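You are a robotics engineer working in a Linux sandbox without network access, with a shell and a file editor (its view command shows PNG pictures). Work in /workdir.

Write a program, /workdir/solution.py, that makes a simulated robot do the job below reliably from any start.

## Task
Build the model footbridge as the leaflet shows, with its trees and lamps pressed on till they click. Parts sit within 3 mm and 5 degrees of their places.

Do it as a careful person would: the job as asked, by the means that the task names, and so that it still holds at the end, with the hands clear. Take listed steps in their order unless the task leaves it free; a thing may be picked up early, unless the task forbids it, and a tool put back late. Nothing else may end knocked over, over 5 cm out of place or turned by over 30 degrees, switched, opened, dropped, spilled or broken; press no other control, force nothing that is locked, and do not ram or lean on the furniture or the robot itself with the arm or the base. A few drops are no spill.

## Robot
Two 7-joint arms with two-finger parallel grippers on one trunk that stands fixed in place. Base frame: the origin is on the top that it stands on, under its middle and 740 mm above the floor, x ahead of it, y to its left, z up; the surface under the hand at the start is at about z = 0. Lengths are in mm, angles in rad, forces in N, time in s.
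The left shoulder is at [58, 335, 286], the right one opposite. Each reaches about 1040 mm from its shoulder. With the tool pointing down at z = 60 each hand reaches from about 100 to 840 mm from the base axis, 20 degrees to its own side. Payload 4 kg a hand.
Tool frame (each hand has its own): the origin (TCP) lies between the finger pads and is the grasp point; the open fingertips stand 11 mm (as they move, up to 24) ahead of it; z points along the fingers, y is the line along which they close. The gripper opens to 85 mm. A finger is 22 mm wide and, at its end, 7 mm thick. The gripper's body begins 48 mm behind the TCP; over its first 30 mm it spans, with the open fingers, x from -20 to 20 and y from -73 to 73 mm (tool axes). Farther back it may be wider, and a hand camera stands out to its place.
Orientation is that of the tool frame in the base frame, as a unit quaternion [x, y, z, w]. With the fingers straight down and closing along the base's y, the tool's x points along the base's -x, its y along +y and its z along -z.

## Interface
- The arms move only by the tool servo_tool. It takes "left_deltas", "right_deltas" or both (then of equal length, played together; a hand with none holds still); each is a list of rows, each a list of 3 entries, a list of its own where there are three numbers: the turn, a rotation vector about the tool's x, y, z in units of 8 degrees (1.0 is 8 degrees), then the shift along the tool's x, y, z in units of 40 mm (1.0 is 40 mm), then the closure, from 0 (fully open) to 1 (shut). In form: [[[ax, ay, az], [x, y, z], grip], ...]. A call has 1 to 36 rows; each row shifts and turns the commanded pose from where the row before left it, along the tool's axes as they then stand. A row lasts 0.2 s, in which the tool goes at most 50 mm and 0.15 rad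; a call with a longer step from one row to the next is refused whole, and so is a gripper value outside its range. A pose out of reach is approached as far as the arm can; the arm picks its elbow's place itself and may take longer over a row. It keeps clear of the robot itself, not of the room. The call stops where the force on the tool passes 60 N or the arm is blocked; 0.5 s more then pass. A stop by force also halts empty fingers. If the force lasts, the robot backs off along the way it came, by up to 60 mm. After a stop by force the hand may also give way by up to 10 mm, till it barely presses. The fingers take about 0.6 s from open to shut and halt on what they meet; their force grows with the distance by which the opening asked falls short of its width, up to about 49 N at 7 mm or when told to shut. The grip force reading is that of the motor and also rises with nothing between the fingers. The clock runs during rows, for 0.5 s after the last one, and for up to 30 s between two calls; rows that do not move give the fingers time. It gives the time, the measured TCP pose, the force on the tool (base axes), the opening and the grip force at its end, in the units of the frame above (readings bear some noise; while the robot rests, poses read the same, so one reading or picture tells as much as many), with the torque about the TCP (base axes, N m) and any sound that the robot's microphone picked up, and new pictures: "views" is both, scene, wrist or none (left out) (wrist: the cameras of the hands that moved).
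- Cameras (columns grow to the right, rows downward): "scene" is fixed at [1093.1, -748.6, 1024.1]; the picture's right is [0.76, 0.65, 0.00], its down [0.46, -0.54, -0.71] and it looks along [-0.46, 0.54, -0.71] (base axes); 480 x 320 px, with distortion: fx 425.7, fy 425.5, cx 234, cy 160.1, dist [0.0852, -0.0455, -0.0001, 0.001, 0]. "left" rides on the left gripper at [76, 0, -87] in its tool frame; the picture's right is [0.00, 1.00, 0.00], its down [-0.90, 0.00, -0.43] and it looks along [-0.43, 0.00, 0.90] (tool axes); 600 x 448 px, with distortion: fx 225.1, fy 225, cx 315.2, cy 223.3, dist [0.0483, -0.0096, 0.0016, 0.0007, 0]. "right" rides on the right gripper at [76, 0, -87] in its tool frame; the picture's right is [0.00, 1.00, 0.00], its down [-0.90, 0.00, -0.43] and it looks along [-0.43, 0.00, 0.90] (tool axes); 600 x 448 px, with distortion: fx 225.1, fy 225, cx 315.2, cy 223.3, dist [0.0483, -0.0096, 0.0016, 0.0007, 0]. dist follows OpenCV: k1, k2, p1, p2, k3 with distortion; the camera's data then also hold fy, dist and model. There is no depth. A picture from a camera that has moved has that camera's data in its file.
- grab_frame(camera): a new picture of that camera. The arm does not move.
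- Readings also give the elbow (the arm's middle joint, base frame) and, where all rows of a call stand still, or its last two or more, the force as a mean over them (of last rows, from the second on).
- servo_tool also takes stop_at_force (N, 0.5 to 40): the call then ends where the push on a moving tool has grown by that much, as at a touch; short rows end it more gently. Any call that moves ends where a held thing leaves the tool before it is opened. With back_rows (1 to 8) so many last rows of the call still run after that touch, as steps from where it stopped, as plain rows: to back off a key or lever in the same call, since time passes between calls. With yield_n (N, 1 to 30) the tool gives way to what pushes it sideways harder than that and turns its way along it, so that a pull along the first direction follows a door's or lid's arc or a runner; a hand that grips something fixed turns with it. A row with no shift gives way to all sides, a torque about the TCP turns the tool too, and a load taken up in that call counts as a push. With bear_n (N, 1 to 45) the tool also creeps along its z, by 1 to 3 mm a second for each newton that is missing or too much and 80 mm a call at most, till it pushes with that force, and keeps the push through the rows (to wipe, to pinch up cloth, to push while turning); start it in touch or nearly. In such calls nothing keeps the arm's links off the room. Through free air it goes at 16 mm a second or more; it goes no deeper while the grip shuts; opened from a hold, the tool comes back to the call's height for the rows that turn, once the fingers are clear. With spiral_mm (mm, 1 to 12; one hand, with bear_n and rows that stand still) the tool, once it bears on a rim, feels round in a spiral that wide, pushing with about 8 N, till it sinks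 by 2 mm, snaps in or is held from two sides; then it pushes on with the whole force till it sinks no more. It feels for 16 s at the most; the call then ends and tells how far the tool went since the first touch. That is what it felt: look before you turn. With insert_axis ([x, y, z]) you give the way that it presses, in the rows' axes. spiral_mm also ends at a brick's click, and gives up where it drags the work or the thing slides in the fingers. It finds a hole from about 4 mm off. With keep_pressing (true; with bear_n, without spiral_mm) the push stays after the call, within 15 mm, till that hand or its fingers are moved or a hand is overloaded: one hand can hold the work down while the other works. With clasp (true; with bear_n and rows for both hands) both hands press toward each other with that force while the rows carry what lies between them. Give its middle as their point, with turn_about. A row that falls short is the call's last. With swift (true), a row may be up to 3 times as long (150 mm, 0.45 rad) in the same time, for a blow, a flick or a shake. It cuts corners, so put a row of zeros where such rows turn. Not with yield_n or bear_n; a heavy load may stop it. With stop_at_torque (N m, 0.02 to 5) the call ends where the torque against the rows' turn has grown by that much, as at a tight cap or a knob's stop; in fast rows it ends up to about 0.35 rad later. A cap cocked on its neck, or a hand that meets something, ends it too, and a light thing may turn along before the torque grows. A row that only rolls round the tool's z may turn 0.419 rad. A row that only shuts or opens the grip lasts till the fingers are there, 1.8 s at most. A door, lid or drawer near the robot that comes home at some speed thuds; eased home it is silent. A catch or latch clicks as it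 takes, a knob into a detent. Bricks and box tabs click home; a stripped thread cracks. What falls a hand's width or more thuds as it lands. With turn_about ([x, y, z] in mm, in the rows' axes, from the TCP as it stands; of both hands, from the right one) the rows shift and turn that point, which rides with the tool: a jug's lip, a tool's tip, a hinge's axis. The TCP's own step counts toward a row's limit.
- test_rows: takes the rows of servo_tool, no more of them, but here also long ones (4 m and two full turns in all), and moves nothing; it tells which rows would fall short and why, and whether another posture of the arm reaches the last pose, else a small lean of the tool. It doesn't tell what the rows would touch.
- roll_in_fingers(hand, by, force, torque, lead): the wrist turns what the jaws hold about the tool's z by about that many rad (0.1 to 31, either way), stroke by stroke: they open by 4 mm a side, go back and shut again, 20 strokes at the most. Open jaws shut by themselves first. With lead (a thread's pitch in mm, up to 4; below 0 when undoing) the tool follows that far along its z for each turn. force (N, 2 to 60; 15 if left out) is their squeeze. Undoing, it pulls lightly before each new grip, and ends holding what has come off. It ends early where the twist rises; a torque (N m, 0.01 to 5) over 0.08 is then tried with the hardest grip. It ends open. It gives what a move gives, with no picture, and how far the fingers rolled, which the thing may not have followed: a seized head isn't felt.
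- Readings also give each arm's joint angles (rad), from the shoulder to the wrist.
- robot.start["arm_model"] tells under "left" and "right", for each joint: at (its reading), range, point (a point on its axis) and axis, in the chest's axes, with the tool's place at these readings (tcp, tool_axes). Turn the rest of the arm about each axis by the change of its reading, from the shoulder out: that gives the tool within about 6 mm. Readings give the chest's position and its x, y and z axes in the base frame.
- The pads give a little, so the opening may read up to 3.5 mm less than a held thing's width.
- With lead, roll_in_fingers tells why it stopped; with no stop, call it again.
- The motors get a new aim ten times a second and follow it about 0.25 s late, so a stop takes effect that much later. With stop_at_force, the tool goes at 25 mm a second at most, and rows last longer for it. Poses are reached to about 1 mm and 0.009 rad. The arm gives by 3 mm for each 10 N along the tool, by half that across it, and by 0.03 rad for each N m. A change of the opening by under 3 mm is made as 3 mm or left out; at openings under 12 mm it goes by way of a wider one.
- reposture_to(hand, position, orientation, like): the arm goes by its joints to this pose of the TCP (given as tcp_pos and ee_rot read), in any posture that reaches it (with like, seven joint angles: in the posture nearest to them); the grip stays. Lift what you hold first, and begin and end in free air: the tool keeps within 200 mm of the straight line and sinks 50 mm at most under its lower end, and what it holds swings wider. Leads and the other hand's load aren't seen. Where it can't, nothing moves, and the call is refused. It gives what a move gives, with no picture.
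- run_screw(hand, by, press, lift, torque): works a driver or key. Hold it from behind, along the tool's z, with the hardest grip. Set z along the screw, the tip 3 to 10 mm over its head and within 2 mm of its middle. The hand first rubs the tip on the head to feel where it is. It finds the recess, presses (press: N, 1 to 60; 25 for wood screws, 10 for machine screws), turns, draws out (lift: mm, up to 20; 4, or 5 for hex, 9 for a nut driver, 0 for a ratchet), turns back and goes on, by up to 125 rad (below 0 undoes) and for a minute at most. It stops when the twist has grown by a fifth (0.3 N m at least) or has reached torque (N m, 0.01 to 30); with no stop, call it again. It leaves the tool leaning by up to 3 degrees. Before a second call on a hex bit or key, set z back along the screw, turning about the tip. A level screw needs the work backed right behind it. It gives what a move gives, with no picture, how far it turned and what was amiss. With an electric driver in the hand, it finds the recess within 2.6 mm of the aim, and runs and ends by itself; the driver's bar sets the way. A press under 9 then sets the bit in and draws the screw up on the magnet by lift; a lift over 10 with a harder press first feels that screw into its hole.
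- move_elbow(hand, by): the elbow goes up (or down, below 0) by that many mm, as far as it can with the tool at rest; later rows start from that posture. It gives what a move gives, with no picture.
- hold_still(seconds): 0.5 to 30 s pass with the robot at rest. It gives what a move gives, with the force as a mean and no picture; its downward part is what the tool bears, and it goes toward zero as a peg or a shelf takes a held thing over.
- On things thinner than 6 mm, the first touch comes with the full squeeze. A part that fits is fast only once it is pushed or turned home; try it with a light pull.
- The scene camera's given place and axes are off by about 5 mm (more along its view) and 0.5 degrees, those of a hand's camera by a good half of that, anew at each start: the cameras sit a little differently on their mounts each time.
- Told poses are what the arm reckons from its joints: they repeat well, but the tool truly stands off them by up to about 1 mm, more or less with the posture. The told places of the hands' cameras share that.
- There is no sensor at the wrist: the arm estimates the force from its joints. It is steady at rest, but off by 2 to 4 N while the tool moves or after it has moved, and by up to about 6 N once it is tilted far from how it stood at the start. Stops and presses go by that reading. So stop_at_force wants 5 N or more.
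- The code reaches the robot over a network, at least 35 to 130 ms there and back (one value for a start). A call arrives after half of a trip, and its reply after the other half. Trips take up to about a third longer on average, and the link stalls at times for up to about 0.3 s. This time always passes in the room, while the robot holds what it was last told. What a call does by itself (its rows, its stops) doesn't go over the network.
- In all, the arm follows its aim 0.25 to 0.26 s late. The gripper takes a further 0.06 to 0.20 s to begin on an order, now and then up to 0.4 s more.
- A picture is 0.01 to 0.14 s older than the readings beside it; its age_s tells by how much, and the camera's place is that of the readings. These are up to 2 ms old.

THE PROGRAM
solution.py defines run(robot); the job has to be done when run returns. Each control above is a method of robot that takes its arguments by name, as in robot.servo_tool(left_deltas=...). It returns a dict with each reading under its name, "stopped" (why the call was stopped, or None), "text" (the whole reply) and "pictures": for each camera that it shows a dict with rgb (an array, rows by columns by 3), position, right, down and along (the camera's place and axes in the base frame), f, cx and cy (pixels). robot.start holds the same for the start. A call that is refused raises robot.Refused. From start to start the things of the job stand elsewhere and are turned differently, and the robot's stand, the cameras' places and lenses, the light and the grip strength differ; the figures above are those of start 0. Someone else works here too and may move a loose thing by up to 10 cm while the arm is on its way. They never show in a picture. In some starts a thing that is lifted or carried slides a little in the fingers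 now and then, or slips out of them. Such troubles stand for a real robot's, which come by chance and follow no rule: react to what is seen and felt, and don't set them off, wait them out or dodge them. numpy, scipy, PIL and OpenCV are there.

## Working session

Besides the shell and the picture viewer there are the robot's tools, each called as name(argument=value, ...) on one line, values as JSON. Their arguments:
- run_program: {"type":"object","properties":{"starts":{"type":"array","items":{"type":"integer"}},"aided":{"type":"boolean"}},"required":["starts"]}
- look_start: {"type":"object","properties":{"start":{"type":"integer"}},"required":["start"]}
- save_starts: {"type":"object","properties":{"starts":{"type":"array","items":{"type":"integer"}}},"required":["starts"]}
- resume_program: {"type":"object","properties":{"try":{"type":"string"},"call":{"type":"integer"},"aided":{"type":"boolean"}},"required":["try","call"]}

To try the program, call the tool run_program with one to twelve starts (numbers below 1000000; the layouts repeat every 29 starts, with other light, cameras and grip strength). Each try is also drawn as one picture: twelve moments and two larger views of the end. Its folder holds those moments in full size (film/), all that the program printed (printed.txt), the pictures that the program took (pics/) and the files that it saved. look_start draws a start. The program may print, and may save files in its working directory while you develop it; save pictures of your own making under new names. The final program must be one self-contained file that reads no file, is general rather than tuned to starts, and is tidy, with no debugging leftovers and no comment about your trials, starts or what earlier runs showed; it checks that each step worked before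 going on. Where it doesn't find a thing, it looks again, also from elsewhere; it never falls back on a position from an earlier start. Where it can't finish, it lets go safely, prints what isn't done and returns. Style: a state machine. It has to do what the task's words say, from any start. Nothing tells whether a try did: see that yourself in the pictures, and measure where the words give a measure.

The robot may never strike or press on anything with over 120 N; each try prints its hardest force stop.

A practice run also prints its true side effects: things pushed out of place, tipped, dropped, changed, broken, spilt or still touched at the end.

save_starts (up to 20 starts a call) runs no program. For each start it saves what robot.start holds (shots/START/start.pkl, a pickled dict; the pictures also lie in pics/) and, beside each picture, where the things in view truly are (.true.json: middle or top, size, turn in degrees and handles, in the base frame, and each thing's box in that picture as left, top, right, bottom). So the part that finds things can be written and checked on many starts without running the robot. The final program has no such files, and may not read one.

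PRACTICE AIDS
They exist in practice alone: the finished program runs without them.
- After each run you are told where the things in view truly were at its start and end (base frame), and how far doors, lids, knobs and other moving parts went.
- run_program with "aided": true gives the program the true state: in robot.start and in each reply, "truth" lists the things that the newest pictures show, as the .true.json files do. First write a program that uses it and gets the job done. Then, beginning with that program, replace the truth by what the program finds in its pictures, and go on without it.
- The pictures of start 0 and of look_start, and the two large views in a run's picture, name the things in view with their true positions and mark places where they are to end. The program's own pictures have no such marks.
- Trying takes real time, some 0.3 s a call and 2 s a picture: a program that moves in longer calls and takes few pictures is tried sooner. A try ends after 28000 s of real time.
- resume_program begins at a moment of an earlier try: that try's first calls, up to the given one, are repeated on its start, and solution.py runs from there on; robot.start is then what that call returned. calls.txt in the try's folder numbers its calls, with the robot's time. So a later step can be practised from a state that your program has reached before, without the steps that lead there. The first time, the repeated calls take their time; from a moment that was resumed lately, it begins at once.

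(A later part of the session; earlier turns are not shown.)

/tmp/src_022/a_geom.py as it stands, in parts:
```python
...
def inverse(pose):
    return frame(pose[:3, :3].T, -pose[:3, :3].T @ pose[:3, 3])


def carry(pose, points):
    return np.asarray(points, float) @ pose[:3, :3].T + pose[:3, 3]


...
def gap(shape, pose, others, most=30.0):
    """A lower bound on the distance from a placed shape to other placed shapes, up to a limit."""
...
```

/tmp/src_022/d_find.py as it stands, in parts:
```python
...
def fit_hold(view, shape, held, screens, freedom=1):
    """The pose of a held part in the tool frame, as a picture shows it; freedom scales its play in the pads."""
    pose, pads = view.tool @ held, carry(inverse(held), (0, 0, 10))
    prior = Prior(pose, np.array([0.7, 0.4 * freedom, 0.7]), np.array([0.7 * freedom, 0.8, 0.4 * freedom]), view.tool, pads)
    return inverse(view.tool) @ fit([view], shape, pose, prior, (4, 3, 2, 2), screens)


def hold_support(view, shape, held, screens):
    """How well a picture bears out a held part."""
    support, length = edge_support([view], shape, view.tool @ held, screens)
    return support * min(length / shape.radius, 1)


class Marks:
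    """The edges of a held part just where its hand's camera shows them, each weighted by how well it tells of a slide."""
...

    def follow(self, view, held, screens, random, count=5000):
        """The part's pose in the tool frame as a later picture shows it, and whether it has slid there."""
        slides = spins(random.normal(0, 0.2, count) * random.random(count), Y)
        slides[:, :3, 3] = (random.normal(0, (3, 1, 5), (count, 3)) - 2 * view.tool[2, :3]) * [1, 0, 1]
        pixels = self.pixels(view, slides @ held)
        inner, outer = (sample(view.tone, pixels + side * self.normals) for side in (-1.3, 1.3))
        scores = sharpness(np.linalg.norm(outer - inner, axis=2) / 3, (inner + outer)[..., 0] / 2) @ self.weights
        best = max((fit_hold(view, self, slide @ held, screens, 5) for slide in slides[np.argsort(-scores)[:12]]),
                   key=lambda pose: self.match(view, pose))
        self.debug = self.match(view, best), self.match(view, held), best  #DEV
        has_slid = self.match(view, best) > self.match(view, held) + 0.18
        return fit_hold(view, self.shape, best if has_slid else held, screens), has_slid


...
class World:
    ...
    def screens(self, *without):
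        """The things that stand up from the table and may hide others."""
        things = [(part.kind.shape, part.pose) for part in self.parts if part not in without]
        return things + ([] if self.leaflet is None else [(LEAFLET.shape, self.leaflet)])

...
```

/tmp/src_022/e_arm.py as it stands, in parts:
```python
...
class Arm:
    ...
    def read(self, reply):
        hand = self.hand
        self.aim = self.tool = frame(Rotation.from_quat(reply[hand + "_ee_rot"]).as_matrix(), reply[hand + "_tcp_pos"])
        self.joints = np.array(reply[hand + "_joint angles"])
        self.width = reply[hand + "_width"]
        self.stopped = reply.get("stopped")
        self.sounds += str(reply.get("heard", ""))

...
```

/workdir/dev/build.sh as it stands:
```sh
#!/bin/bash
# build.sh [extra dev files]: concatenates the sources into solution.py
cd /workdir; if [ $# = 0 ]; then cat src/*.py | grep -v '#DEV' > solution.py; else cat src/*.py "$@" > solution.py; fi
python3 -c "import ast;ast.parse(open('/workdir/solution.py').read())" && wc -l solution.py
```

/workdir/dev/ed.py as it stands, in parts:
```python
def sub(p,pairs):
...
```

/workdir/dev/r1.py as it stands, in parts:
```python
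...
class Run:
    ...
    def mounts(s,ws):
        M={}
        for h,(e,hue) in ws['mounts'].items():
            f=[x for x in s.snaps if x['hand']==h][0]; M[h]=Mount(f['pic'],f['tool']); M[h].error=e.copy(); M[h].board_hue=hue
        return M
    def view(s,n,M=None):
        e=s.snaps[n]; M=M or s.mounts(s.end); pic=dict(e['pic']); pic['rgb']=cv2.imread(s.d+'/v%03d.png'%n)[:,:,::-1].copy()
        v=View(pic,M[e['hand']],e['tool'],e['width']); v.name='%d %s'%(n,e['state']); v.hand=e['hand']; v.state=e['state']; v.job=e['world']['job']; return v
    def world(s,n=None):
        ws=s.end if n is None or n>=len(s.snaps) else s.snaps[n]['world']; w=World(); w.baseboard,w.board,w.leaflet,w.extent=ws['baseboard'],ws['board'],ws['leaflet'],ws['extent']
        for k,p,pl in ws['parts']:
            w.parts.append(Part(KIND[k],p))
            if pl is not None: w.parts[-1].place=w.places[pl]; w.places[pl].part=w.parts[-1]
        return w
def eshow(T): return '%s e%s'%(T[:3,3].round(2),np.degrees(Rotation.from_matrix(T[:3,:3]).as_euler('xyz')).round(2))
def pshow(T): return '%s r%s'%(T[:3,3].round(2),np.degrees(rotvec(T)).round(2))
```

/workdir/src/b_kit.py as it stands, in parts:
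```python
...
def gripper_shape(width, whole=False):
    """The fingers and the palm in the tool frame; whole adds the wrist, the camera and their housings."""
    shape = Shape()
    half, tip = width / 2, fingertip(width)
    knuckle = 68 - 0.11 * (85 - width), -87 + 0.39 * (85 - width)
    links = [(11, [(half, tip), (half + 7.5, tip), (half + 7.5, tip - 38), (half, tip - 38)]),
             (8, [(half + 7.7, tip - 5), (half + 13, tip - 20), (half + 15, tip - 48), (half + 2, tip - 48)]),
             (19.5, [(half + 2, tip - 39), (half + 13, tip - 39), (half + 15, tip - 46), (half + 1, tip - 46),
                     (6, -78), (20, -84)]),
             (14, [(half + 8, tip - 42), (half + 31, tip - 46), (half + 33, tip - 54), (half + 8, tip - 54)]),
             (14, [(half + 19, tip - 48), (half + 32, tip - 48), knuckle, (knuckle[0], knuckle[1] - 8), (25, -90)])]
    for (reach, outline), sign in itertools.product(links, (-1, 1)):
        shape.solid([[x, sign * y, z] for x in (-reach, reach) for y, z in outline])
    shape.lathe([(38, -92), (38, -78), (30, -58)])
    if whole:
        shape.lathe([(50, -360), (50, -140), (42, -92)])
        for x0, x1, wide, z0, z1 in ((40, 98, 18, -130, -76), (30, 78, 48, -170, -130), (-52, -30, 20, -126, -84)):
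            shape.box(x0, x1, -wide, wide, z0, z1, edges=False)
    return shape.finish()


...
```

```bash
cd /workdir && cat src/c_view.py && cat dev/lg.sh && ls runs | tail -30
```

```text
# ---------------------------------------------------------------- pictures

# Each paint, lit and shaded, as logarithms of red/green, blue/green and brightness against the lit project board,
# and the spread of its hue.
PAINTS = {
    "board": ((0.0, 0.0, 0.08), (0.01, -0.03, -0.8), 0.032),
    "table": ((-0.21, 0.22, 0.02), (-0.18, 0.18, -0.8), 0.03),
    "water": ((-0.5, 0.46, -0.1), (-0.5, 0.44, -0.8), 0.06),
    "grass": ((-0.31, -0.24, -0.15), (-0.33, -0.26, -0.8), 0.055),
    "path": ((-0.07, 0.1, 0.1), (-0.05, 0.07, -0.3), 0.025),
    "leaf": ((-0.5, -0.39, -0.6), (-0.44, -0.36, -1.5), 0.075),
    "wood": ((0.13, -0.18, 0.0), (0.18, -0.25, -1.5), 0.055),
    "red": ((0.5, 0.12, -0.45), (0.63, 0.0, -1.4), 0.11),
    "clay": ((0.07, 0.09, -0.55), (0.11, 0.03, -1.5), 0.04),
    "grey": ((-0.12, 0.25, 0.35), (-0.03, 0.1, -1.05), 0.035),
    "white": ((-0.12, 0.25, 0.35), (-0.08, 0.14, -0.15), 0.04),
    "black": ((-0.1, 0.23, -1.0), (0.0, 0.02, -1.8), 0.07),
}


def told_pose(picture):
    left, _, right = np.linalg.svd(np.stack([picture["right"], picture["down"], picture["along"]], 1))
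    return frame(left @ right, picture["position"])


def ahead_of(corners, depth):
    """Points that span the part of a convex body whose z is beyond a depth."""
    front, back = corners[corners[:, 2] > depth, None], corners[corners[:, 2] <= depth]
    cuts = front + (back - front) * (front[..., 2:] - depth) / (front - back)[..., 2:]
    return np.vstack([front[:, 0], *cuts])


class Mount:
    """How a camera is told to sit on its carrier, how far it is off that, and the project board's hue in it."""

    def __init__(self, picture, tool=np.eye(4)):
        self.told = inverse(tool) @ told_pose(picture)
        self.error = np.eye(4)
        self.board_hue = np.array([0.12, -0.3])


class View:
    """One picture with its camera; tool and width tell where the camera's own gripper is."""

    def __init__(self, picture, mount, tool=None, width=None):
        self.rgb = np.asarray(picture["rgb"])[:, :, :3]
        self.mount = mount
        self.told = mount.told if tool is None else tool @ mount.told
        self.focal = np.array([picture["f"], picture.get("fy", picture["f"])], float)
        self.centre = np.array([picture["cx"], picture["cy"]], float)
        self.dist = np.array(picture.get("dist", np.zeros(5)), float)
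        self.size = np.array(self.rgb.shape[1::-1])
        self.tool, self.width = tool, width
        smooth = cv2.GaussianBlur(self.rgb.astype(np.float32), (0, 0), 0.6)
        self.tone = smooth @ np.array([[0.35, 1.2, -0.5], [0.45, -1.2, -0.5], [0.2, 0, 1.0]], np.float32)
        self.matrix = np.array([[self.focal[0], 0, self.centre[0]], [0, self.focal[1], self.centre[1]], [0, 0, 1]])

    @property
    def camera(self):
        return self.told @ self.mount.error

    @property
    def eye(self):
        return self.camera[:3, 3]

    def project(self, points):
        """Pixels of points in the base frame, and whether each lies in the picture."""
        camera = self.camera
        local = (points - camera[:3, 3]) @ camera[:3, :3]
        flat = local[:, :2] / np.maximum(local[:, 2:], 1.0)
        far = np.sum(flat ** 2, 1)
        flat = flat / np.sqrt(np.maximum(far / 3.6, 1))[:, None]
        x, y = flat.T
        r2 = x * x + y * y
        k1, k2, p1, p2, k3 = self.dist
        radial = 1 + r2 * (k1 + r2 * (k2 + r2 * k3))
        pixels = np.stack([x * radial + 2 * p1 * x * y + p2 * (r2 + 2 * x * x),
                           y * radial + p1 * (r2 + 2 * y * y) + 2 * p2 * x * y], 1) * self.focal + self.centre
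        inside = (local[:, 2] > 10) & (far < 3.6) & np.all((pixels > 2) & (pixels < self.size - 3), 1)
        return pixels, inside

    def rays(self, pixels):
        return unit(np.hstack([(pixels - self.centre) / self.focal, np.ones((len(pixels), 1))]) @ self.camera[:3, :3].T)

    def on_level(self, pixels, height):
        """Where pixels of the undistorted picture meet a height."""
        rays = self.rays(pixels)
        return self.eye + rays * ((height - self.eye[2]) / np.minimum(rays[:, 2], -0.02))[:, None]

    def gradient(self, points):
        """Change of the pixel with the point, as an array of 2 x 3 matrices."""
        pixels = self.project(points)[0]
        return np.stack([(self.project(points + 0.05 * axis)[0] - pixels) / 0.05 for axis in (X, Y, Z)], 2)

    def sees(self, points, others=()):
        """Whether points show in the picture, hidden neither by the own gripper nor by other things."""
        seen = self.project(points)[1]
        screens = [(shape, pose, 0.5) for shape, pose in others]
        if self.tool is not None:
            screens.append((gripper_shape(round(self.width)), self.tool, 1.0))
        for shape, pose, grown in screens:
            if seen.any():
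                back = inverse(pose)
                seen[seen] = ~shape.hides(carry(back, points[seen]), carry(back, self.eye), grown)
        return seen

    def covered(self, placed, margin=1):
        """The pixels of the undistorted picture that placed shapes cover."""
        mask = np.zeros(self.size[::-1], np.uint8)
        for shape, pose in placed:
            to_pixels = np.eye(4)
            to_pixels[:3] = self.matrix @ (inverse(self.camera) @ pose)[:3]
            for piece in shape.pieces:
                local = ahead_of(carry(to_pixels, piece.corners), 5)
                if len(local):
                    pixels = local[:, :2] / local[:, 2:]
                    cv2.fillConvexPoly(mask, cv2.convexHull(np.int32(np.round(4 * pixels))), 1, cv2.LINE_8, 2)
        return cv2.dilate(mask, np.ones((2 * margin + 1,) * 2, np.uint8)) > 0

    def outside(self, pose, x0, x1, y0, y1):
        """The pixels of the undistorted picture that miss a rectangle in the x-y plane of a pose."""
        to_plane = np.linalg.inv(self.matrix @ (inverse(self.camera) @ pose)[:3, [0, 1, 3]])
        columns, rows = np.arange(self.size[0]), np.arange(self.size[1])[:, None]
        x, y, w = (a * columns + (b * rows + c) for a, b, c in to_plane)
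        return (x < x0 * w) | (x > x1 * w) | (y < y0 * w) | (y > y1 * w)

    def colours(self):
        """The undistorted picture as hue and brightness against the project board."""
        flat = cv2.undistort(cv2.GaussianBlur(self.rgb.astype(np.float32), (0, 0), 0.6), self.matrix, self.dist)
        logs = np.log(flat + 8)
        colours = np.stack([logs[..., 0] - logs[..., 1], logs[..., 2] - logs[..., 1], logs.mean(2)], 2)
        bright = colours[::3, ::3][colours[::3, ::3, 2] > 4.5]
        level = 5.27
        for reach in (0.1, 0.07, 0.05, 0.04):
            near = bright[np.linalg.norm(bright[:, :2] - self.mount.board_hue, axis=1) < reach]
            if len(near) > 500:
                self.mount.board_hue, level = near[:, :2].mean(0), np.percentile(near[:, 2], 70)
        return colours - np.float32([*self.mount.board_hue, level])

    @cached_property
    def evidence(self):
        """For each paint, how far each undistorted pixel speaks for it (up to 100) or against it (down to -100)."""
        colours, shares = self.colours(), {}
        for paint, (lit, shaded, spread) in PAINTS.items():
            scale = np.float32([1 / spread, 1 / spread, 1 / 0.15])
            offset, way = (colours - np.float32(lit)) * scale, np.float32(np.subtract(shaded, lit)) * scale
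            offset -= np.clip(offset @ way / (way @ way), 0, 1)[..., None] * way
            shares[paint] = (1 + np.einsum("ijk,ijk->ij", offset, offset) / 8) ** -5
        total = sum(shares.values()) - np.minimum(shares["grey"], shares["white"]) + 0.003
        blind = cv2.undistort(np.ones(total.shape, np.float32), self.matrix, self.dist) < 0.99
        blind[[0, -1]] = blind[:, [0, -1]] = True
        if self.tool is not None:
            blind |= self.covered([(gripper_shape(round(self.width)), self.tool)], 5)
        evidence = {}
        for paint, share in shares.items():
            bare = sum(shares[ground] for ground in ("board", "table", "water", "grass", "path") if ground != paint)
            evidence[paint] = np.where(blind, 0, np.round((130 * share - 70 * bare) / total - 30)).astype(np.int8)
        return evidence


def sample(image, pixels):
    """Bilinear lookup of an array of pixels whose last axis is column and row."""
    grid = np.asarray(pixels, np.float32).reshape(-1, 2)
    count = len(grid)
    grid = np.vstack([grid, np.zeros((-count % 256 if count else 256, 2), np.float32)]).reshape(-1, 256, 2)
    values = cv2.remap(image, grid, None, cv2.INTER_LINEAR, borderMode=cv2.BORDER_REPLICATE)
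    return values.reshape(-1, *image.shape[2:])[:count].reshape(np.shape(pixels)[:-1] + image.shape[2:])


def visible_edges(view, shape, pose, others=()):
    """The shape's edge samples that show in a view: points in its own frame, pixels and pixel normals."""
    points, along = shape.outline(carry(inverse(pose), view.eye))
    world = carry(pose, points)
    seen = view.sees(world, others)
    points, world, along = points[seen], world[seen], along[seen] @ pose[:3, :3].T
    pixels = view.project(world)[0]
    tangents = view.project(world + 0.1 * along)[0] - pixels
    lengthy = np.abs(np.sum(along * unit(world - view.eye), 1)) < 0.96
    normals = unit(tangents) @ np.array([[0.0, 1.0], [-1.0, 0.0]])
    return points[lengthy], pixels[lengthy], normals[lengthy]


def scan(image, pixels, normals, reach):
    """The picture along each normal, in half pixels, smoothed along the edge."""
    steps = np.arange(-2 * reach - 2, 2 * reach + 3) / 2
    line = pixels[:, None] + steps[None, :, None] * normals[:, None]
    side = (normals @ np.array([[0.0, 1.0], [-1.0, 0.0]]))[:, None]
    return (sample(image, line - side) + sample(image, line) + sample(image, line + side)) / 3, steps


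def best_peaks(strength, steps, reach):
    """Offset and height of the peak in each row that is both strong and near."""
    middle = strength[:, 1:-1]
    peak = (middle >= strength[:, :-2]) & (middle > strength[:, 2:])
    merit = np.sqrt(np.maximum(middle, 0)) * peak * np.exp(-0.5 * (steps[1:-1] / (0.8 * reach)) ** 2)
    row, best = np.arange(len(middle)), merit.argmax(1)
    before, at, after = strength[row, best], strength[row, best + 1], strength[row, best + 2]
    fine = 0.25 * (before - after) / np.minimum(before - 2 * at + after, -1e-9)
    return steps[best + 1] + np.clip(fine, -0.5, 0.5), at * (merit[row, best] > 0)


def sharpness(step, brightness):
    """How surely a step in tone is an edge, from 0 to 1."""
    contrast = step / (brightness + 40)
    return contrast ** 2 / (contrast ** 2 + 0.05 ** 2)


def match_edges(view, pixels, normals, reach):
    """Offsets along the normals to the picture's edges, and a weight for each."""
    tones, steps = scan(view.tone, pixels, normals, reach)
    strength = np.linalg.norm(tones[:, 2:] - tones[:, :-2], axis=2)
    offsets, height = best_peaks(strength, steps[1:-1], reach)
    return offsets, sharpness(height, tones[:, :, 0].mean(1))


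class Prior:
    """What is known of a pose beforehand: spreads of turn (degrees) and shift (mm) in the given axes."""

    def __init__(self, pose, degrees, mm, axes=np.eye(3), about=(0, 0, 0)):
        self.pose, self.about = pose, np.array(about, float)
        self.scale = np.zeros((6, 6))
        self.scale[:3, :3] = axes[:3, :3].T / (np.radians(degrees) * np.ones(3))[:, None]
        self.scale[3:, 3:] = axes[:3, :3].T / (mm * np.ones(3))[:, None]

    def residual(self, pose):
        moved = carry(pose, self.about) - carry(self.pose, self.about)
        return self.scale @ np.concatenate([rotvec(pose[:3, :3] @ self.pose[:3, :3].T), moved])


def fit(views, shape, pose, prior, reaches=(4, 3, 2, 2), others=(), calibrate=False):
    """Moves a pose till the shape's edges lie on the pictures' edges; with calibrate, the mount moves too."""
    mount_scale = np.diag([1 / 0.01] * 3 + [1 / 4.0] * 3)
    for reach in reaches:
        matches = []
        for view in views:
            points, pixels, normals = visible_edges(view, shape, pose, others)
            if len(points) > 3:
                offsets, weights = match_edges(view, pixels, normals, reach)
                pull = np.einsum("ni,nij->nj", normals, view.gradient(carry(pose, points)))
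                matches.append((view, points, pixels + offsets[:, None] * normals, normals, weights, pull))
        if not matches:
            return pose
        for spread in (0.8 * reach, 0.5 * reach, 0.3 * reach, 0.25 * reach):
            pivot = carry(pose, prior.about)
            system, wanted = np.zeros((12, 12)), np.zeros(12)
            for view, points, targets, normals, weights, pull in matches:
                world = carry(pose, points)
                misses = np.sum((targets - view.project(world)[0]) * normals, 1)
                rows = np.hstack([np.cross(world - pivot, pull), pull, np.zeros((len(pull), 6))])
                if calibrate:
                    axes = view.camera[:3, :3]
                    rows[:, 6:] = -np.hstack([np.cross(world - view.eye, pull) @ axes, pull @ axes])
                weighted = rows * (weights / (1 + (misses / spread) ** 2) ** 2)[:, None]
                system += weighted.T @ rows
                wanted += weighted.T @ misses
            system[:6, :6] += prior.scale.T @ prior.scale
            wanted[:6] -= prior.scale.T @ prior.residual(pose)
            system[6:, 6:] += mount_scale ** 2
            if calibrate:
                mount = views[0].mount
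                wanted[6:] -= mount_scale ** 2 @ np.concatenate([rotvec(mount.error), mount.error[:3, 3]])
            step = np.linalg.solve(system, wanted)
            pose = shift(pivot) @ twist(step[:6]) @ shift(-pivot) @ pose
            if calibrate:
                mount.error = mount.error @ twist(step[6:])
    return pose


def borne_out(view, pixels, normals):
    """How well the picture bears out an edge at each pixel, from 0 to 1."""
    offsets, weights = match_edges(view, pixels, normals, 2)
    return weights * np.exp(-0.5 * (offsets / 0.7) ** 2)


def edge_support(views, shape, pose, others=()):
    """The share of the shape's visible edges that the pictures bear out, and how many millimetres of edge showed."""
    shares = np.concatenate([[]] + [borne_out(view, *visible_edges(view, shape, pose, others)[1:]) for view in views])
    return shares.sum() / max(len(shares), 1), len(shares) * shape.step


def best_borne_out(views, shape, poses, others):
    return max(poses, key=lambda pose: edge_support(views, shape, pose, others)[0])


class Palette:
    """Scores poses of a shape by the colours that they cover, in pictures where other things are blanked out."""

    def __init__(self, views, shape, blanks=None):
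        points, normals, paints = shape.skin
        self.paints = list(dict.fromkeys(paints[np.isin(paints, list(PAINTS))]))
        kept = np.isin(paints, self.paints)
        self.points = np.float32(np.vstack([points[kept].T, np.ones(kept.sum())]))
        self.faces = np.float32(np.vstack([normals[kept].T, -np.sum(points * normals, 1)[kept]]))
        self.layers = np.array([self.paints.index(paint) for paint in paints[kept]])
        self.views, self.middle, self.by_rim = views, shape.middle, "table" in self.paints
        self.maps = [np.array([view.evidence[paint] for paint in self.paints]) for view in views]
        for maps, blank in zip(self.maps, blanks or ()):
            maps[:, blank] = 0

    def lookup(self, index, local, layers):
        """The evidence (-1 to 1) at points in a camera's axes; their coordinates lie along the second last axis."""
        view, maps = self.views[index], self.maps[index]
        depth = np.maximum(local[..., 2, :], np.float32(1))
        columns, rows = (np.clip(local[..., i, :] / depth * np.float32(view.focal[i]) + np.float32(view.centre[i] + 0.5),
                                 0, view.size[i] - 1).astype(np.int32) for i in (0, 1))
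        return maps.ravel().take((layers * view.size[1] + rows) * view.size[0] + columns) * np.float32(0.01)

    def scores(self, poses):
        """The summed evidence of each pose; for a thing that is known by its rim, the mean."""
        total, shown = np.hstack([self.sums(poses[first:first + 1000]) for first in range(0, len(poses), 1000)])
        return total / (shown + 0.05 * len(self.views)) if self.by_rim else total

    def sums(self, poses):
        """For each pose, the evidence summed over the area that it shows, and that area where it isn't blank."""
        total, shown = np.zeros(len(poses)), np.zeros(len(poses))
        for index, view in enumerate(self.views):
            in_camera = np.float32(inverse(view.camera)[:3] @ poses)
            eyes = np.einsum("nji,nj->ni", poses[:, :3, :3], view.eye - poses[:, :3, 3])
            sight = np.hstack([eyes, np.ones((len(eyes), 1))]) / np.linalg.norm(eyes - self.middle, axis=1)[:, None]
            areas = np.maximum(np.float32(sight) @ self.faces, 0)
            values = self.lookup(index, (in_camera.reshape(-1, 4) @ self.points).reshape(len(poses), 3, -1), self.layers)
            if self.paints == ["white"]:
                areas *= poses[:, 2, :3] @ unit(self.faces[:3].T).T > 0.6
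            total += np.sum(values * areas, 1)
            shown += np.sum((values != 0) * areas, 1)
        return total, shown

    def seeds(self, height, random):
        """Points up to a height that have the shape's main paint in most pictures."""
        layer = np.bincount(self.layers).argmax()
        found = []
        for view, maps in zip(self.views, self.maps):
            pixels = np.argwhere(maps[layer] > 40)[:, ::-1]
            if len(pixels):
                found.append(view.on_level(random.choice(pixels, 4000), random.uniform(0, height, 4000)))
        points = np.vstack(found + [np.zeros((0, 3))])
        votes = sum(self.lookup(index, carry(inverse(view.camera), points).T, layer)
                    for index, view in enumerate(self.views))
        return points[votes > 0.4], votes[votes > 0.4]
#!/bin/bash
# lg.sh run pattern before after [nth]: log lines round the nth match
f=$(ls -d /workdir/runs/$1*/ | head -1)log.txt; [ -d /workdir/runs/$1 ] && f=/workdir/runs/$1/log.txt; n=$(grep -n "$2" $f | sed -n "${5:-1}p" | cut -d: -f1); a=$((n-$3)); [ $a -lt 1 ] && a=1
sed -n "${a},$((n+$4))p" $f | grep -v "^  view\|^  cpu" | sed 's/\[ */[/g; s/ *\]/]/g; s/  */ /g; s/\. / /g; s/\.\]/]/g; s/stopped in row \([0-9]*\) ([a-z]* hand)/row\1/; s/support/s/' | cut -c1-200
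017_start1
017_start10
017_start17
017_start2
017_start3
017_start8
018_start2
018_start35
018_start40
018_start62
019_start40
019_start69
020_start12
020_start2
020_start7
021_start12
021_start2
021_start7
022_start100
022_start101
022_start102
022_start103
022_start104
022_start105
022_start106
022_start107
022_start109
022_start110
022_start111
023_start0
```

```bash
cd /workdir && dev/lg.sh 022_start106 "passed its limit" 30 14
```

```text
 t786.8 r tcp[316.2 236.5 80.5] w60.5 g0 F[1 2 -1] 
 settle: change 1.9 0.5 s 0.78 299
 settle: change 0.5 0.5 s 0.78 299
 settle: change 2.0 5.0 s 0.48 303
GRASP
 t788.2 r tcp[316.5 237.7 79.9] w40.3 g0 F[2 1 -0] 
 t790.8 r tcp[321.2 233.2 41.4] w40.3 g0 F[2 3 -0] 
 t791.8 r tcp[321.3 234.1 41.5] w25.3 g0 F[2 2 -0] 
 t793.4 r tcp[321.3 234.1 41.6] w21.1 g43 F[2 2 0] 
 hold: from planned [-0.27 0.01 -0] r[-0.11 -0.37 -0.56] s 0.66
 t795.1 r tcp[321 233.2 62.5] w21.1 g43 F[3 0 -2] 
CARRY
 t802.0 r tcp[491.7 -152.5 60.3] w21.1 g44 F[1 1 -0] 
ALIGN
 slide: best 0.86 held 0.22 [3.35 -0 -0.74] r[0 0.76 0.91] SLID
 SETBACK the tree slid in the fingers
CARRY
 t805.0 r tcp[489.4 -150.8 67] w20.3 g44 F[3 2 15] 
ALIGN
 slide: best 0.87 held 0.19 [3.53 -0.09 0.04] r[0.01 0.21 0.08] SLID
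 SETBACK the tree slid in the fingers
CARRY
 t807.8 r tcp[484.3 -150.9 67.8] w20.3 g44 F[3 -1 33] 
ALIGN
 slide: best 0.86 held 0.85 [-0.05 -0.07 0.02] r[0 0.22 0.08] 
 t809.6 r tcp[489.6 -149.6 67.2] w20.3 g44 F[-1 1 3] off [3.46 -5.74 22.35] 2.31 row3: the force on the tool passed its limit at 64 N (the readings are from after the stop) 
SEAT
 t811.0 r tcp[490.4 -149.2 67.1] w20.3 g44 F[-0 1 2] off [3.93 -6.47 22.26] 2.65 row4: touch 
RELEASE
 t812.4 r tcp[490 -149.5 67.9] w30.4 g0 F[0 2 3] 
 t814.1 r tcp[491 -151.5 106.1] w30.4 g0 F[1 4 -2] 
 t815.7 r tcp[490.9 -151.5 106] w60.5 g0 F[1 4 -2] 
CHECK
 refit tree [-81.1 -81.8 -0.5] e[-172 -89.9 -102.1] s 0.7
CHOOSE
 plan tree [532 -154 27] right place [528.1 -167.6 12.1] e[0 0 90] cost 83 width 30 open 48/38 lean 30/60 cam 176/90 tcp in part [15.37 -0 63.87]
APPROACH
 t825.1 r tcp[572.6 -157.6 81.2] w60.5 g0 F[2 1 1] 
```

```bash
cd /workdir && n=$(grep -n "passed its limit" runs/022_start106/log.txt | head -1 | cut -d: -f1); sed -n "$((n-60)),$((n+2))p" runs/022_start106/log.txt | grep -n "view\|plan\|part" | cut -c1-220; cat dev/v1.py; cat dev/r1.py
```

```text
2:  view 92 left
3:  hold: from planned [-0.16 -0.09 -1.08] r[-0.67  0.03  0.01] support 0.77
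8:  view 93 left
10:  hold: from planned [-0.15 -0.11 -1.06] r[-0.62  0.02  0.01] support 0.75
23:  view 94 left
27:  plan tree [291. 250.  18.] right place [ 483.1 -152.5   27.3] e[180. -90.   0.] cost 134 width 22 open 40/30 lean 9/0 cam 153/-0 tcp in part [18.26  0.    7.  ]
32:  view 95 right
41:  view 96 right
42:  hold: from planned [-0.27  0.01 -0.  ] r[-0.11 -0.37 -0.56] support 0.66
47:  view 97 right
53:  view 98 right
59:  view 99 right
exec(open('/workdir/dev/r1.py').read())
r=Run(A2[0]); size=int(A2[1]); ims=[]
for n in map(int,A2[2:]):
    im=cv2.resize(r.view(n).rgb,(size,size*448//600),interpolation=cv2.INTER_AREA); cv2.putText(im,str(n),(3,14),0,0.5,(255,0,255),1); ims.append(im)
tile(ims,1800//size)
import sys; A2=sys.argv[1:]; sys.argv=sys.argv[:1]
exec(open('/workdir/dev/meas.py').read())
KIND={k.name:k for k in (PIER,DECK,STAIR,TRUSS,BEAM,TREE,LAMP)}
class Run:
    def __init__(s,d):
        s.d=d if '/' in d else '/workdir/runs/'+d; D=pickle.load(open(s.d+'/snaps.pkl','rb')); s.snaps=D['snaps']; s.end=D['end']; s.start=D['start']
    def mounts(s,ws):
        M={}
        for h,(e,hue) in ws['mounts'].items():
            f=[x for x in s.snaps if x['hand']==h][0]; M[h]=Mount(f['pic'],f['tool']); M[h].error=e.copy(); M[h].board_hue=hue
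        return M
    def view(s,n,M=None):
        e=s.snaps[n]; M=M or s.mounts(s.end); pic=dict(e['pic']); pic['rgb']=cv2.imread(s.d+'/v%03d.png'%n)[:,:,::-1].copy()
        v=View(pic,M[e['hand']],e['tool'],e['width']); v.name='%d %s'%(n,e['state']); v.hand=e['hand']; v.state=e['state']; v.job=e['world']['job']; return v
    def world(s,n=None):
        ws=s.end if n is None or n>=len(s.snaps) else s.snaps[n]['world']; w=World(); w.baseboard,w.board,w.leaflet,w.extent=ws['baseboard'],ws['board'],ws['leaflet'],ws['extent']
        for k,p,pl in ws['parts']:
            w.parts.append(Part(KIND[k],p))
            if pl is not None: w.parts[-1].place=w.places[pl]; w.places[pl].part=w.parts[-1]
        return w
def eshow(T): return '%s e%s'%(T[:3,3].round(2),np.degrees(Rotation.from_matrix(T[:3,:3]).as_euler('xyz')).round(2))
def pshow(T): return '%s r%s'%(T[:3,3].round(2),np.degrees(rotvec(T)).round(2))
```

```bash
cd /workdir && python dev/v1.py 022_start106 600 95 96 97 98 99 100 && ls runs/022_start106 | head
```

```text
calls.txt
film
film.png
log.txt
pics
printed.txt
snaps.pkl
solution.py
v000.png
v001.png
```

View /workdir/pics/a.png

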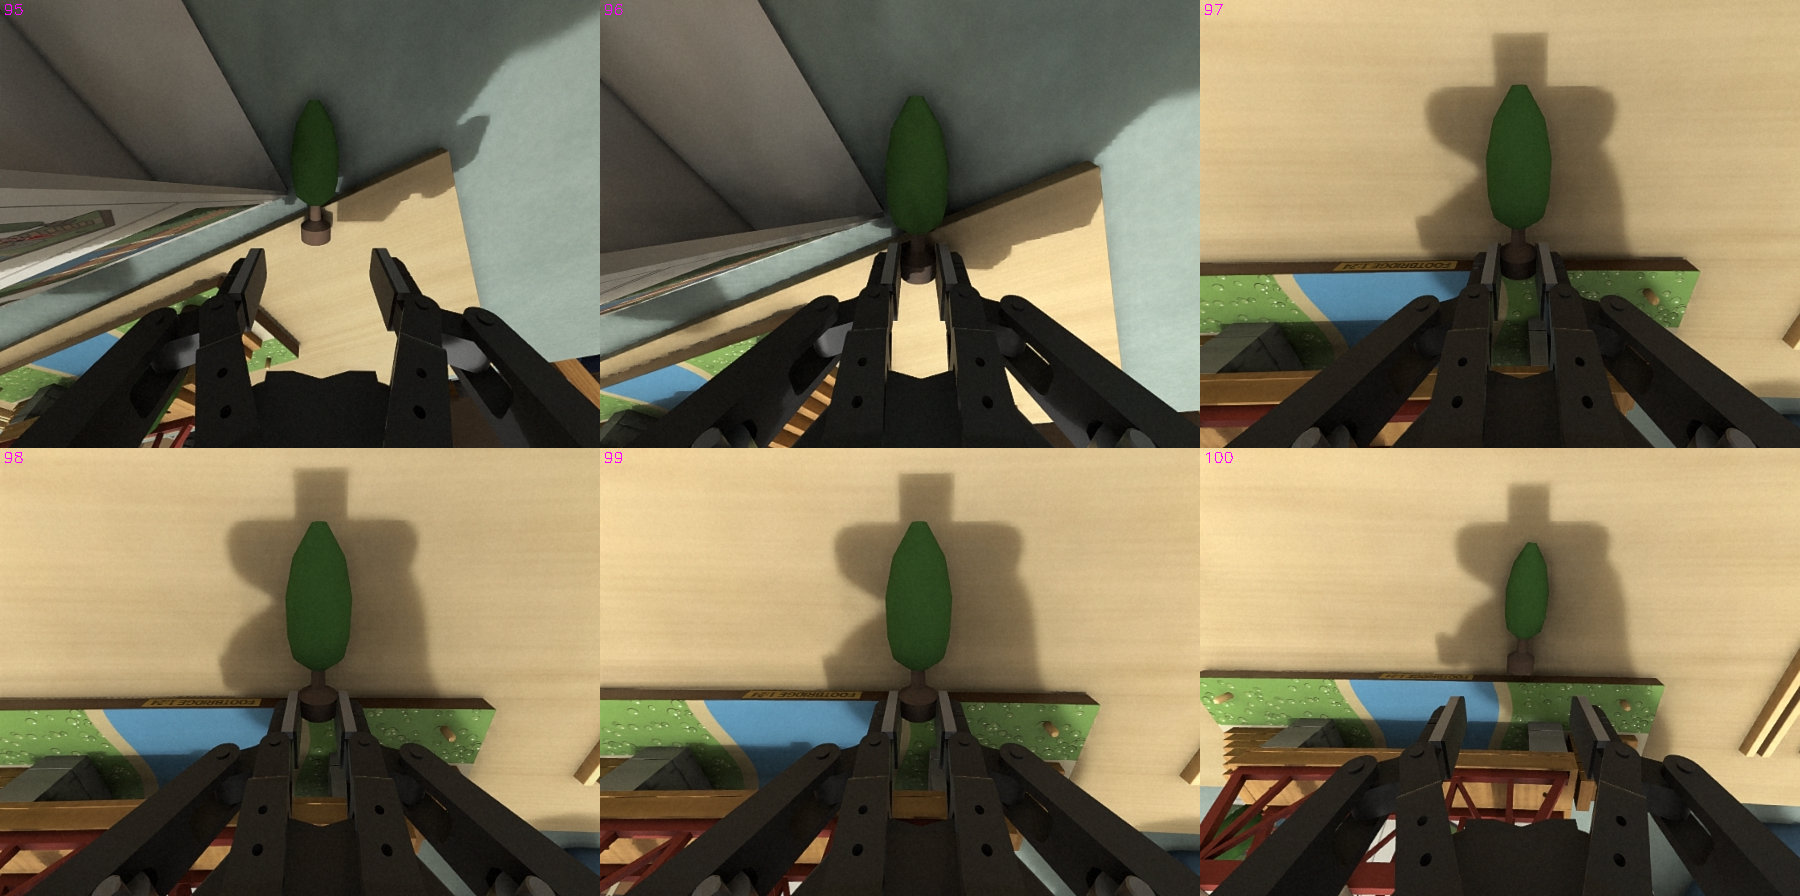

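```bash
cd /workdir && dev/build.sh >/dev/null; cat dev/meas.py | head -30; cat > /tmp/t1.py <<'E'
exec(open('/workdir/dev/r1.py').read())
r=Run('022_start106')
for n in (97,98,99):
    w=r.world(n); v=r.view(n); j=v.job
    part=w.parts[j['index']]
    for p in w.parts:
        if p is not part:
            g=gap(gripper_shape(21,True),v.tool,[(p.kind.shape,p.pose)],15)
            if g<15: print(n,p.kind.name,round(g,1),carry(inverse(v.tool),p.middle).round())
    print(eshow(inverse(w.baseboard)@v.tool))
E
python /tmp/t1.py
```

```text
import sys,pickle,glob,time
for f in sorted(glob.glob('/workdir/src/*.py')): exec(compile(open(f).read(),f,'exec'))
np.set_printoptions(precision=2, suppress=True, linewidth=160)
def V(f,hand):
    d=pickle.load(open(f,'rb')); L=d['last']
    tool=frame(Rotation.from_quat(L[hand+'_ee_rot']).as_matrix(),L[hand+'_tcp_pos'])
    v=View(d['pic'],MOUNT[hand],tool,L[hand+'_width']); v.name=f.split('/')[-1][:-4]; v.hand=hand; v.last=L
    return v
def ortho(s,T,x0,x1,y0,y1,res):
    xs=np.arange(x0,x1,res);ys=np.arange(y1,y0,-res); gx,gy=np.meshgrid(xs,ys)
    u,ok=s.project(carry(T,np.c_[gx.ravel(),gy.ravel(),0*gx.ravel()])); u[~ok]=-100; u=u.reshape(*gx.shape,2).astype(np.float32)
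    return cv2.remap(np.ascontiguousarray(s.rgb),u[...,0],u[...,1],cv2.INTER_CUBIC)
def grid(im,x0,x1,y0,y1,res,step=10):
    im=im.copy(); o=im.copy()
    for x in np.arange(np.ceil(x0/step)*step,x1,step):
        c=int(round((x-x0)/res)); cv2.line(o,(c,0),(c,im.shape[0]),(0,255,255),1); cv2.putText(im,'%d'%x,(c+2,12),0,0.4,(255,0,255),1);cv2.putText(o,'%d'%x,(c+2,12),0,0.4,(255,0,255),1)
    for y in np.arange(np.ceil(y0/step)*step,y1,step):
        r=int(round((y1-y)/res)); cv2.line(o,(0,r),(im.shape[1],r),(0,255,255),1); cv2.putText(im,'%d'%y,(2,r-2),0,0.4,(255,0,255),1);cv2.putText(o,'%d'%y,(2,r-2),0,0.4,(255,0,255),1)
    return cv2.addWeighted(im,0.65,o,0.35,0)
def og(v,T,x0,x1,y0,y1,res,step=10,gain=1): return grid(np.clip(ortho(v,T,x0,x1,y0,y1,res)*float(gain),0,255).astype(np.uint8),x0,x1,y0,y1,res,step)
def load(run,names,hand): return [V(f'/workdir/runs/{run}/{n}.pkl',hand) for n in names.split()]
def tile(ims,cols,out='/workdir/pics/a.png'):
    h=max(i.shape[0] for i in ims);w=max(i.shape[1] for i in ims); rows=(len(ims)+cols-1)//cols
    W=np.zeros((rows*h,cols*w,3),np.uint8)
    for k,i in enumerate(ims): W[k//cols*h:k//cols*h+i.shape[0],k%cols*w:k%cols*w+i.shape[1]]=i
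    cv2.imwrite(out,W[:,:,::-1])
def overlay(v,items,size=470,others=(),pad=8,box=None,gain=1):
    us=[visible_edges(v,s,T,others)[1] for s,T in items]; al=np.vstack(us)
    if box is None:
        if len(al)==0: return np.zeros((size,size,3),np.uint8)
97 cross beam 3.0 [-84. -13. -88.]
97 truss 7.6 [-64. -84. -50.]
[-82.5  -86.75  32.7 ] e[-179.75   -0.53  -90.3 ]
98 cross beam 3.2 [-84. -12. -79.]
98 truss 8.6 [-62. -83. -41.]
[-80.81 -84.44  39.4 ] e[-179.63    1.3   -89.84]
99 cross beam 0.4 [-79. -14. -78.]
99 truss 4.2 [-57. -84. -39.]
[-80.91 -79.34  40.2 ] e[-178.71    1.18  -89.6 ]
```

```bash
cd /workdir && cat dev/s6.py; cat dev/ed.py; grep -h "slide:" runs/022_*/log.txt | awk '{print $3,$5}' | sort -n | head -20; dev/lg.sh 022_start101 "SLID" 12 45
```

```text
exec(open('/workdir/dev/r1.py').read())
import json
# s6.py mode runs... : the first survey again, offline (mode b: bench only)
def truths(s):
    T={}
    for f in glob.glob('/workdir/shots/%d/pics/*.true.json'%(s%29 if s%29!=14 else 43)):
        J=json.load(open(f)); J=J if isinstance(J,list) else [x for v in J.values() if isinstance(v,list) for x in v]
        for t in J:
            if isinstance(t,dict) and 'centre' in t: T[t['name'],tuple(np.round(t['centre'],-1))]=t
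    return list(T.values())
def first_survey(r):
    ns=list(itertools.takewhile(lambda n:r.snaps[n]['state'] in('survey','locate') and n<20,range(len(r.snaps))))
    ws=r.snaps[ns[-1]+1]['world']; M=r.mounts(r.end)
    for h in M: M[h].error=ws['mounts'][h][0]; M[h].board_hue=np.array([0.12,-0.3])
    vs=[r.view(n,M) for n in ns]; [v.colours() for v in vs]; w=World(); w.baseboard=ws['baseboard']; return w,vs[2:]
if A2:
  for name in A2[1:]:
    r=Run(name); w,vs=first_survey(r); t0=time.time(); ok=w.find_bench(vs); line=name
    bl=[v.covered([(BASEBOARD.shape,w.baseboard)],2) for v in vs]
    for k,p in((BOARD,w.board),(LEAFLET,w.leaflet)):
        if p is None: line+=' NONE'; continue
        t,s=Palette(vs,k.look,bl).sums(p[None]); line+=' | %s %.0f c%.2f e%.2f'%(p[:2,3].round(),heading(p[:3,0]),t[0]/s[0],edge_support(vs,k.shape,p,[(BASEBOARD.shape,w.baseboard)])[0])
    line+=' %s'%np.round(w.extent)
    if A2[0]!='b':
        w.find_missing(vs)
        for k in KIND.values(): line+='\n   '+k.name+''.join(' %s t%.0f s%.2f c%.2f'%(p.middle.round(),angle_between(p.pose[:3,2],Z),p.seen.support,p.seen.colour) for p in w.loose(k))+' MISS'*w.missing(k)
    print(line,'%.0fs'%(time.time()-t0),flush=True)
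def sub(p,pairs):
    p='/workdir/'+p; s=open(p).read()
    for a,b in pairs:
        if isinstance(a,tuple):
            i=s.index(a[0]); j=s.index(a[1],i) if a[1] else len(s); s=s[:i]+b+s[j:]
        else:
            assert s.count(a)==1,(p,a,s.count(a)); s=s.replace(a,b)
    open(p,'w').write(s)
0.27 0.07
0.30 0.22
0.31 0.12
0.54 0.53
0.55 0.48
0.56 0.18
0.56 0.53
0.56 0.55
0.57 0.53
0.57 0.56
0.57 0.57
0.60 0.50
0.60 0.59
0.61 0.57
0.61 0.58
0.61 0.59
0.61 0.60
0.61 0.60
0.61 0.61
0.61 0.62
 hold: from planned [0.38 0.25 0.24] r[-0.08 0.33 -0.23] s 0.57
 t292.1 l tcp[661 160.1 75.2] w33.9 g38 F[-2 -2 2] 
CARRY
 t299.6 l tcp[451.7 -13.4 99.3] w33.9 g38 F[-1 12 18] 
 NO DRIVE left [449.3 -19.6 91.6] e[-179.9 0.3 89.2] [0.99 0.74 0.46 1.53 -0.37 0.96 -1.98] {}
 SETBACK the way was blocked
SET_ASIDE
CARRY
 t302.4 l tcp[451.4 77.2 81.3] w33.9 g39 F[-5 1 29] 
ALIGN
 slide: best 0.27 held 0.07 [2.24 -0.11 -0.18] r[-0.13 -24.51 0.31] SLID
 SETBACK the stair slid in the fingers
CARRY
 t306.1 l tcp[451.3 82.4 70.5] w33.9 g39 F[-3 -2 17] 
ALIGN
 slide: best 0.31 held 0.12 [4.55 -0.02 -8.09] r[-0.09 -10.39 -0.03] SLID
 SETBACK the stair slid in the fingers
CARRY
 t309.3 l tcp[452.8 85.7 62.9] w33.9 g39 F[-3 3 7] 
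ALIGN
 slide: best 0.30 held 0.22 [3.02 -0.05 -5.29] r[0.06 -3.82 -0] 
 t311.6 l tcp[452.6 83.1 60.1] w33.9 g38 F[-2 -1 12] off [-1.23 -0.2 16.14] 0.34 
SEAT
 t313.8 l tcp[452.6 78.9 52.4] w33.9 g39 F[-2 0 4] off [-5.63 -0.26 8.35] 0.41 row8: touch 
RELEASE
 t315.1 l tcp[452.5 78.9 52.6] w42.2 g0 F[-2 0 4] 
 t317.1 l tcp[452.1 50.2 94.9] w42.2 g0 F[0 2 2] 
 t318.6 l tcp[452.1 50.3 94.8] w60.5 g0 F[0 2 2] 
CHECK
 refit stair [261.6 -2.1 -15.9] e[0 0 180] s 0.28
 FORGET stair [453 99 38]
 SETBACK the stair didn't stay
SEARCH
 t326.6 l tcp[453.1 93.9 160.2] w85.1 g0 F[1 0 3] 
 t328.8 l tcp[453 99.4 162.1] w85.1 g0 F[-1 -2 3] 
 t336.8 l tcp[452.7 99.1 161.6] w85.1 g0 F[-2 -1 3] 
 t337.8 l tcp[452.8 99.1 161.7] w85.1 g0 F[-2 -1 3] 
 t341.7 l tcp[452.6 99.1 162.4] w85.1 g0 F[1 -0 3] 
 t345.7 l tcp[452.5 99.5 162.1] w85.1 g0 F[-0 -0 2] 
 part truss [494.9 -473.2 54.7] [0 -0 -0.5] 0.65 c0.76
 part truss [494.3 -528.3 54.7] [-0 0 -0.5] 0.65 c0.84
 part tree [594.6 230 27.2] [0 -90 -15.7] 0.72 c0.79
 part tree [632.2 279.8 15.2] [-180 -90 -96.7] 0.71 c0.77
 part cross beam [411.3 -431.4 16.5] [0 0 53.8] 0.76 c0.86
 part cross beam [546.3 -281.6 16.6] [0.1 -4.2 -2.5] 0.70 c0.75
 part cross beam [659.2 -134.5 16.5] [0 -0 6.1] 0.73 c0.88
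 part lamp [619.5 65.6 54] [0 -0 89.4] 0.81 c0.37
 part lamp [618.9 10.5 54] [0 -0 89.4] 0.77 c0.49
 part stair [452.9 103.4 37.5] [-0 0 -91.4] 0.67 c0.96
```

```bash
cd /workdir && python - <<'E'
exec(open('/workdir/dev/ed.py').read())
sub('src/d_find.py',[('''    def follow(self, view, held, screens, random, count=5000):''','''    def follow(self, view, held, screens, random, count=16000):'''),
('''        slides[:, :3, 3] = (random.normal(0, (3, 1, 5), (count, 3)) - 2 * view.tool[2, :3]) * [1, 0, 1]
''','''        falls = np.outer(36 * random.random(count) ** 2.5, view.tool[2, :3])
        slides[:, :3, 3] = (random.normal(0, (3, 1, 4), (count, 3)) - falls) * [1, 0, 1]
''')])
sub('src/b_kit.py',[('(-52, -30, 20, -126, -84)','(-54, -30, 20, -126, -84)')])
E
cat > dev/m1.py <<'E'
exec(open('/workdir/dev/r1.py').read())
# m1.py runs... : Marks.follow again, offline, against what the run found
rng=np.random.default_rng(1)
for name in A2:
    r=Run(name); marks=None; n_ok=0
    for n,s in enumerate(r.snaps[:-1]):
        j=s['world']['job']; j2=r.snaps[n+1]['world']['job']
        if s['state'] not in('grasp','align') or j is None or j['index'] is None: continue
        w=r.world(n); part=w.parts[j['index']]; screens=w.screens(part); v=r.view(n,r.mounts(s['world']))
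        if s['state']=='grasp':
            held=fit_hold(v,part.kind.shape,inverse(v.tool)@part.pose,screens); marks=Marks(v,part.kind.shape,held,screens); continue
        t=time.process_time(); h,slid=marks.follow(v,held,screens,rng); t=time.process_time()-t
        if slid or marks.debug[0]<0.5: print(name,n,part.kind.name,'best %.2f held %.2f'%marks.debug[:2],pshow(h@inverse(held)),'SLID'*int(slid),'sup %.2f'%hold_support(v,part.kind.shape,h,screens),'%.1fs'%t,flush=True)
        else: n_ok+=1
        held=h
    print(name,'quiet',n_ok,flush=True)
E
(python dev/m1.py 022_start10{0,1,2,3,4} > /tmp/m1a.txt 2>&1 & python dev/m1.py 022_start1{05,06,07,09,10,11} > /tmp/m1b.txt 2>&1; wait); cat /tmp/m1a.txt /tmp/m1b.txt; grep -c SLID runs/022_*/log.txt
```

```text
022_start100 quiet 15
022_start101 41 stair best 0.29 held 0.07 [3.29 0.3  0.66] r[  0.   -32.62   0.07] SLID sup 0.33 2.1s
022_start101 42 stair best 0.31 held 0.11 [ 3.68 -0.27 -8.93] r[-0.23 -2.6   0.05] SLID sup 0.32 2.0s
022_start101 43 stair best 0.30 held 0.21 [-0.74 -0.06  0.03] r[ 0.24 -0.42 -0.09]  sup 0.30 2.2s
022_start101 55 truss best 0.64 held 0.44 [-0.09 -0.06  2.36] r[-0.02  0.14  0.1 ] SLID sup 0.65 1.4s
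022_start101 quiet 16
022_start102 quiet 18
Traceback (most recent call last):
  File "/workdir/dev/m1.py", line 12, in <module>
    t=time.process_time(); h,slid=marks.follow(v,held,screens,rng); t=time.process_time()-t
                                  ~~~~~~~~~~~~^^^^^^^^^^^^^^^^^^^^
  File "/workdir/src/d_find.py", line 222, in follow
    inner, outer = (sample(view.tone, pixels + side * self.normals) for side in (-1.3, 1.3))
    ^^^^^^^^^^^^
  File "/workdir/src/d_find.py", line 222, in <genexpr>
    inner, outer = (sample(view.tone, pixels + side * self.normals) for side in (-1.3, 1.3))
                    ~~~~~~^^^^^^^^^^^^^^^^^^^^^^^^^^^^^^^^^^^^^^^^^
  File "/workdir/src/c_view.py", line 168, in sample
    values = cv2.remap(image, grid, None, cv2.INTER_LINEAR, borderMode=cv2.BORDER_REPLICATE)
cv2.error: OpenCV(4.12.0) /io/opencv/modules/imgproc/src/imgwarp.cpp:1713: error: (-215:Assertion failed) dst.cols < SHRT_MAX && dst.rows < SHRT_MAX && src.cols < SHRT_MAX && src.rows < SHRT_MAX in function 'remap'

022_start105 quiet 18
022_start106 42 deck best 0.81 held 0.22 [0.16 0.08 2.83] r[0.13 0.04 0.1 ] SLID sup 0.70 3.7s
022_start106 48 stair best 0.56 held 0.18 [0.04 0.02 5.09] r[ 0.08  0.35 -0.3 ] SLID sup 0.57 1.9s
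Traceback (most recent call last):
  File "/workdir/dev/m1.py", line 12, in <module>
    t=time.process_time(); h,slid=marks.follow(v,held,screens,rng); t=time.process_time()-t
                                  ~~~~~~~~~~~~^^^^^^^^^^^^^^^^^^^^
  File "/workdir/src/d_find.py", line 222, in follow
    inner, outer = (sample(view.tone, pixels + side * self.normals) for side in (-1.3, 1.3))
    ^^^^^^^^^^^^
  File "/workdir/src/d_find.py", line 222, in <genexpr>
    inner, outer = (sample(view.tone, pixels + side * self.normals) for side in (-1.3, 1.3))
                    ~~~~~~^^^^^^^^^^^^^^^^^^^^^^^^^^^^^^^^^^^^^^^^^
  File "/workdir/src/c_view.py", line 168, in sample
    values = cv2.remap(image, grid, None, cv2.INTER_LINEAR, borderMode=cv2.BORDER_REPLICATE)
cv2.error: OpenCV(4.12.0) /io/opencv/modules/imgproc/src/imgwarp.cpp:1713: error: (-215:Assertion failed) dst.cols < SHRT_MAX && dst.rows < SHRT_MAX && src.cols < SHRT_MAX && src.rows < SHRT_MAX in function 'remap'

runs/022_start100/log.txt:0
runs/022_start101/log.txt:3
runs/022_start102/log.txt:0
runs/022_start103/log.txt:1
runs/022_start104/log.txt:3
runs/022_start105/log.txt:0
runs/022_start106/log.txt:5
runs/022_start107/log.txt:0
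runs/022_start109/log.txt:2
runs/022_start110/log.txt:4
runs/022_start111/log.txt:1
```

```bash
cd /workdir && python dev/v1.py 022_start101 600 39 40 41 42 43 44
```

```text
(no output)
```

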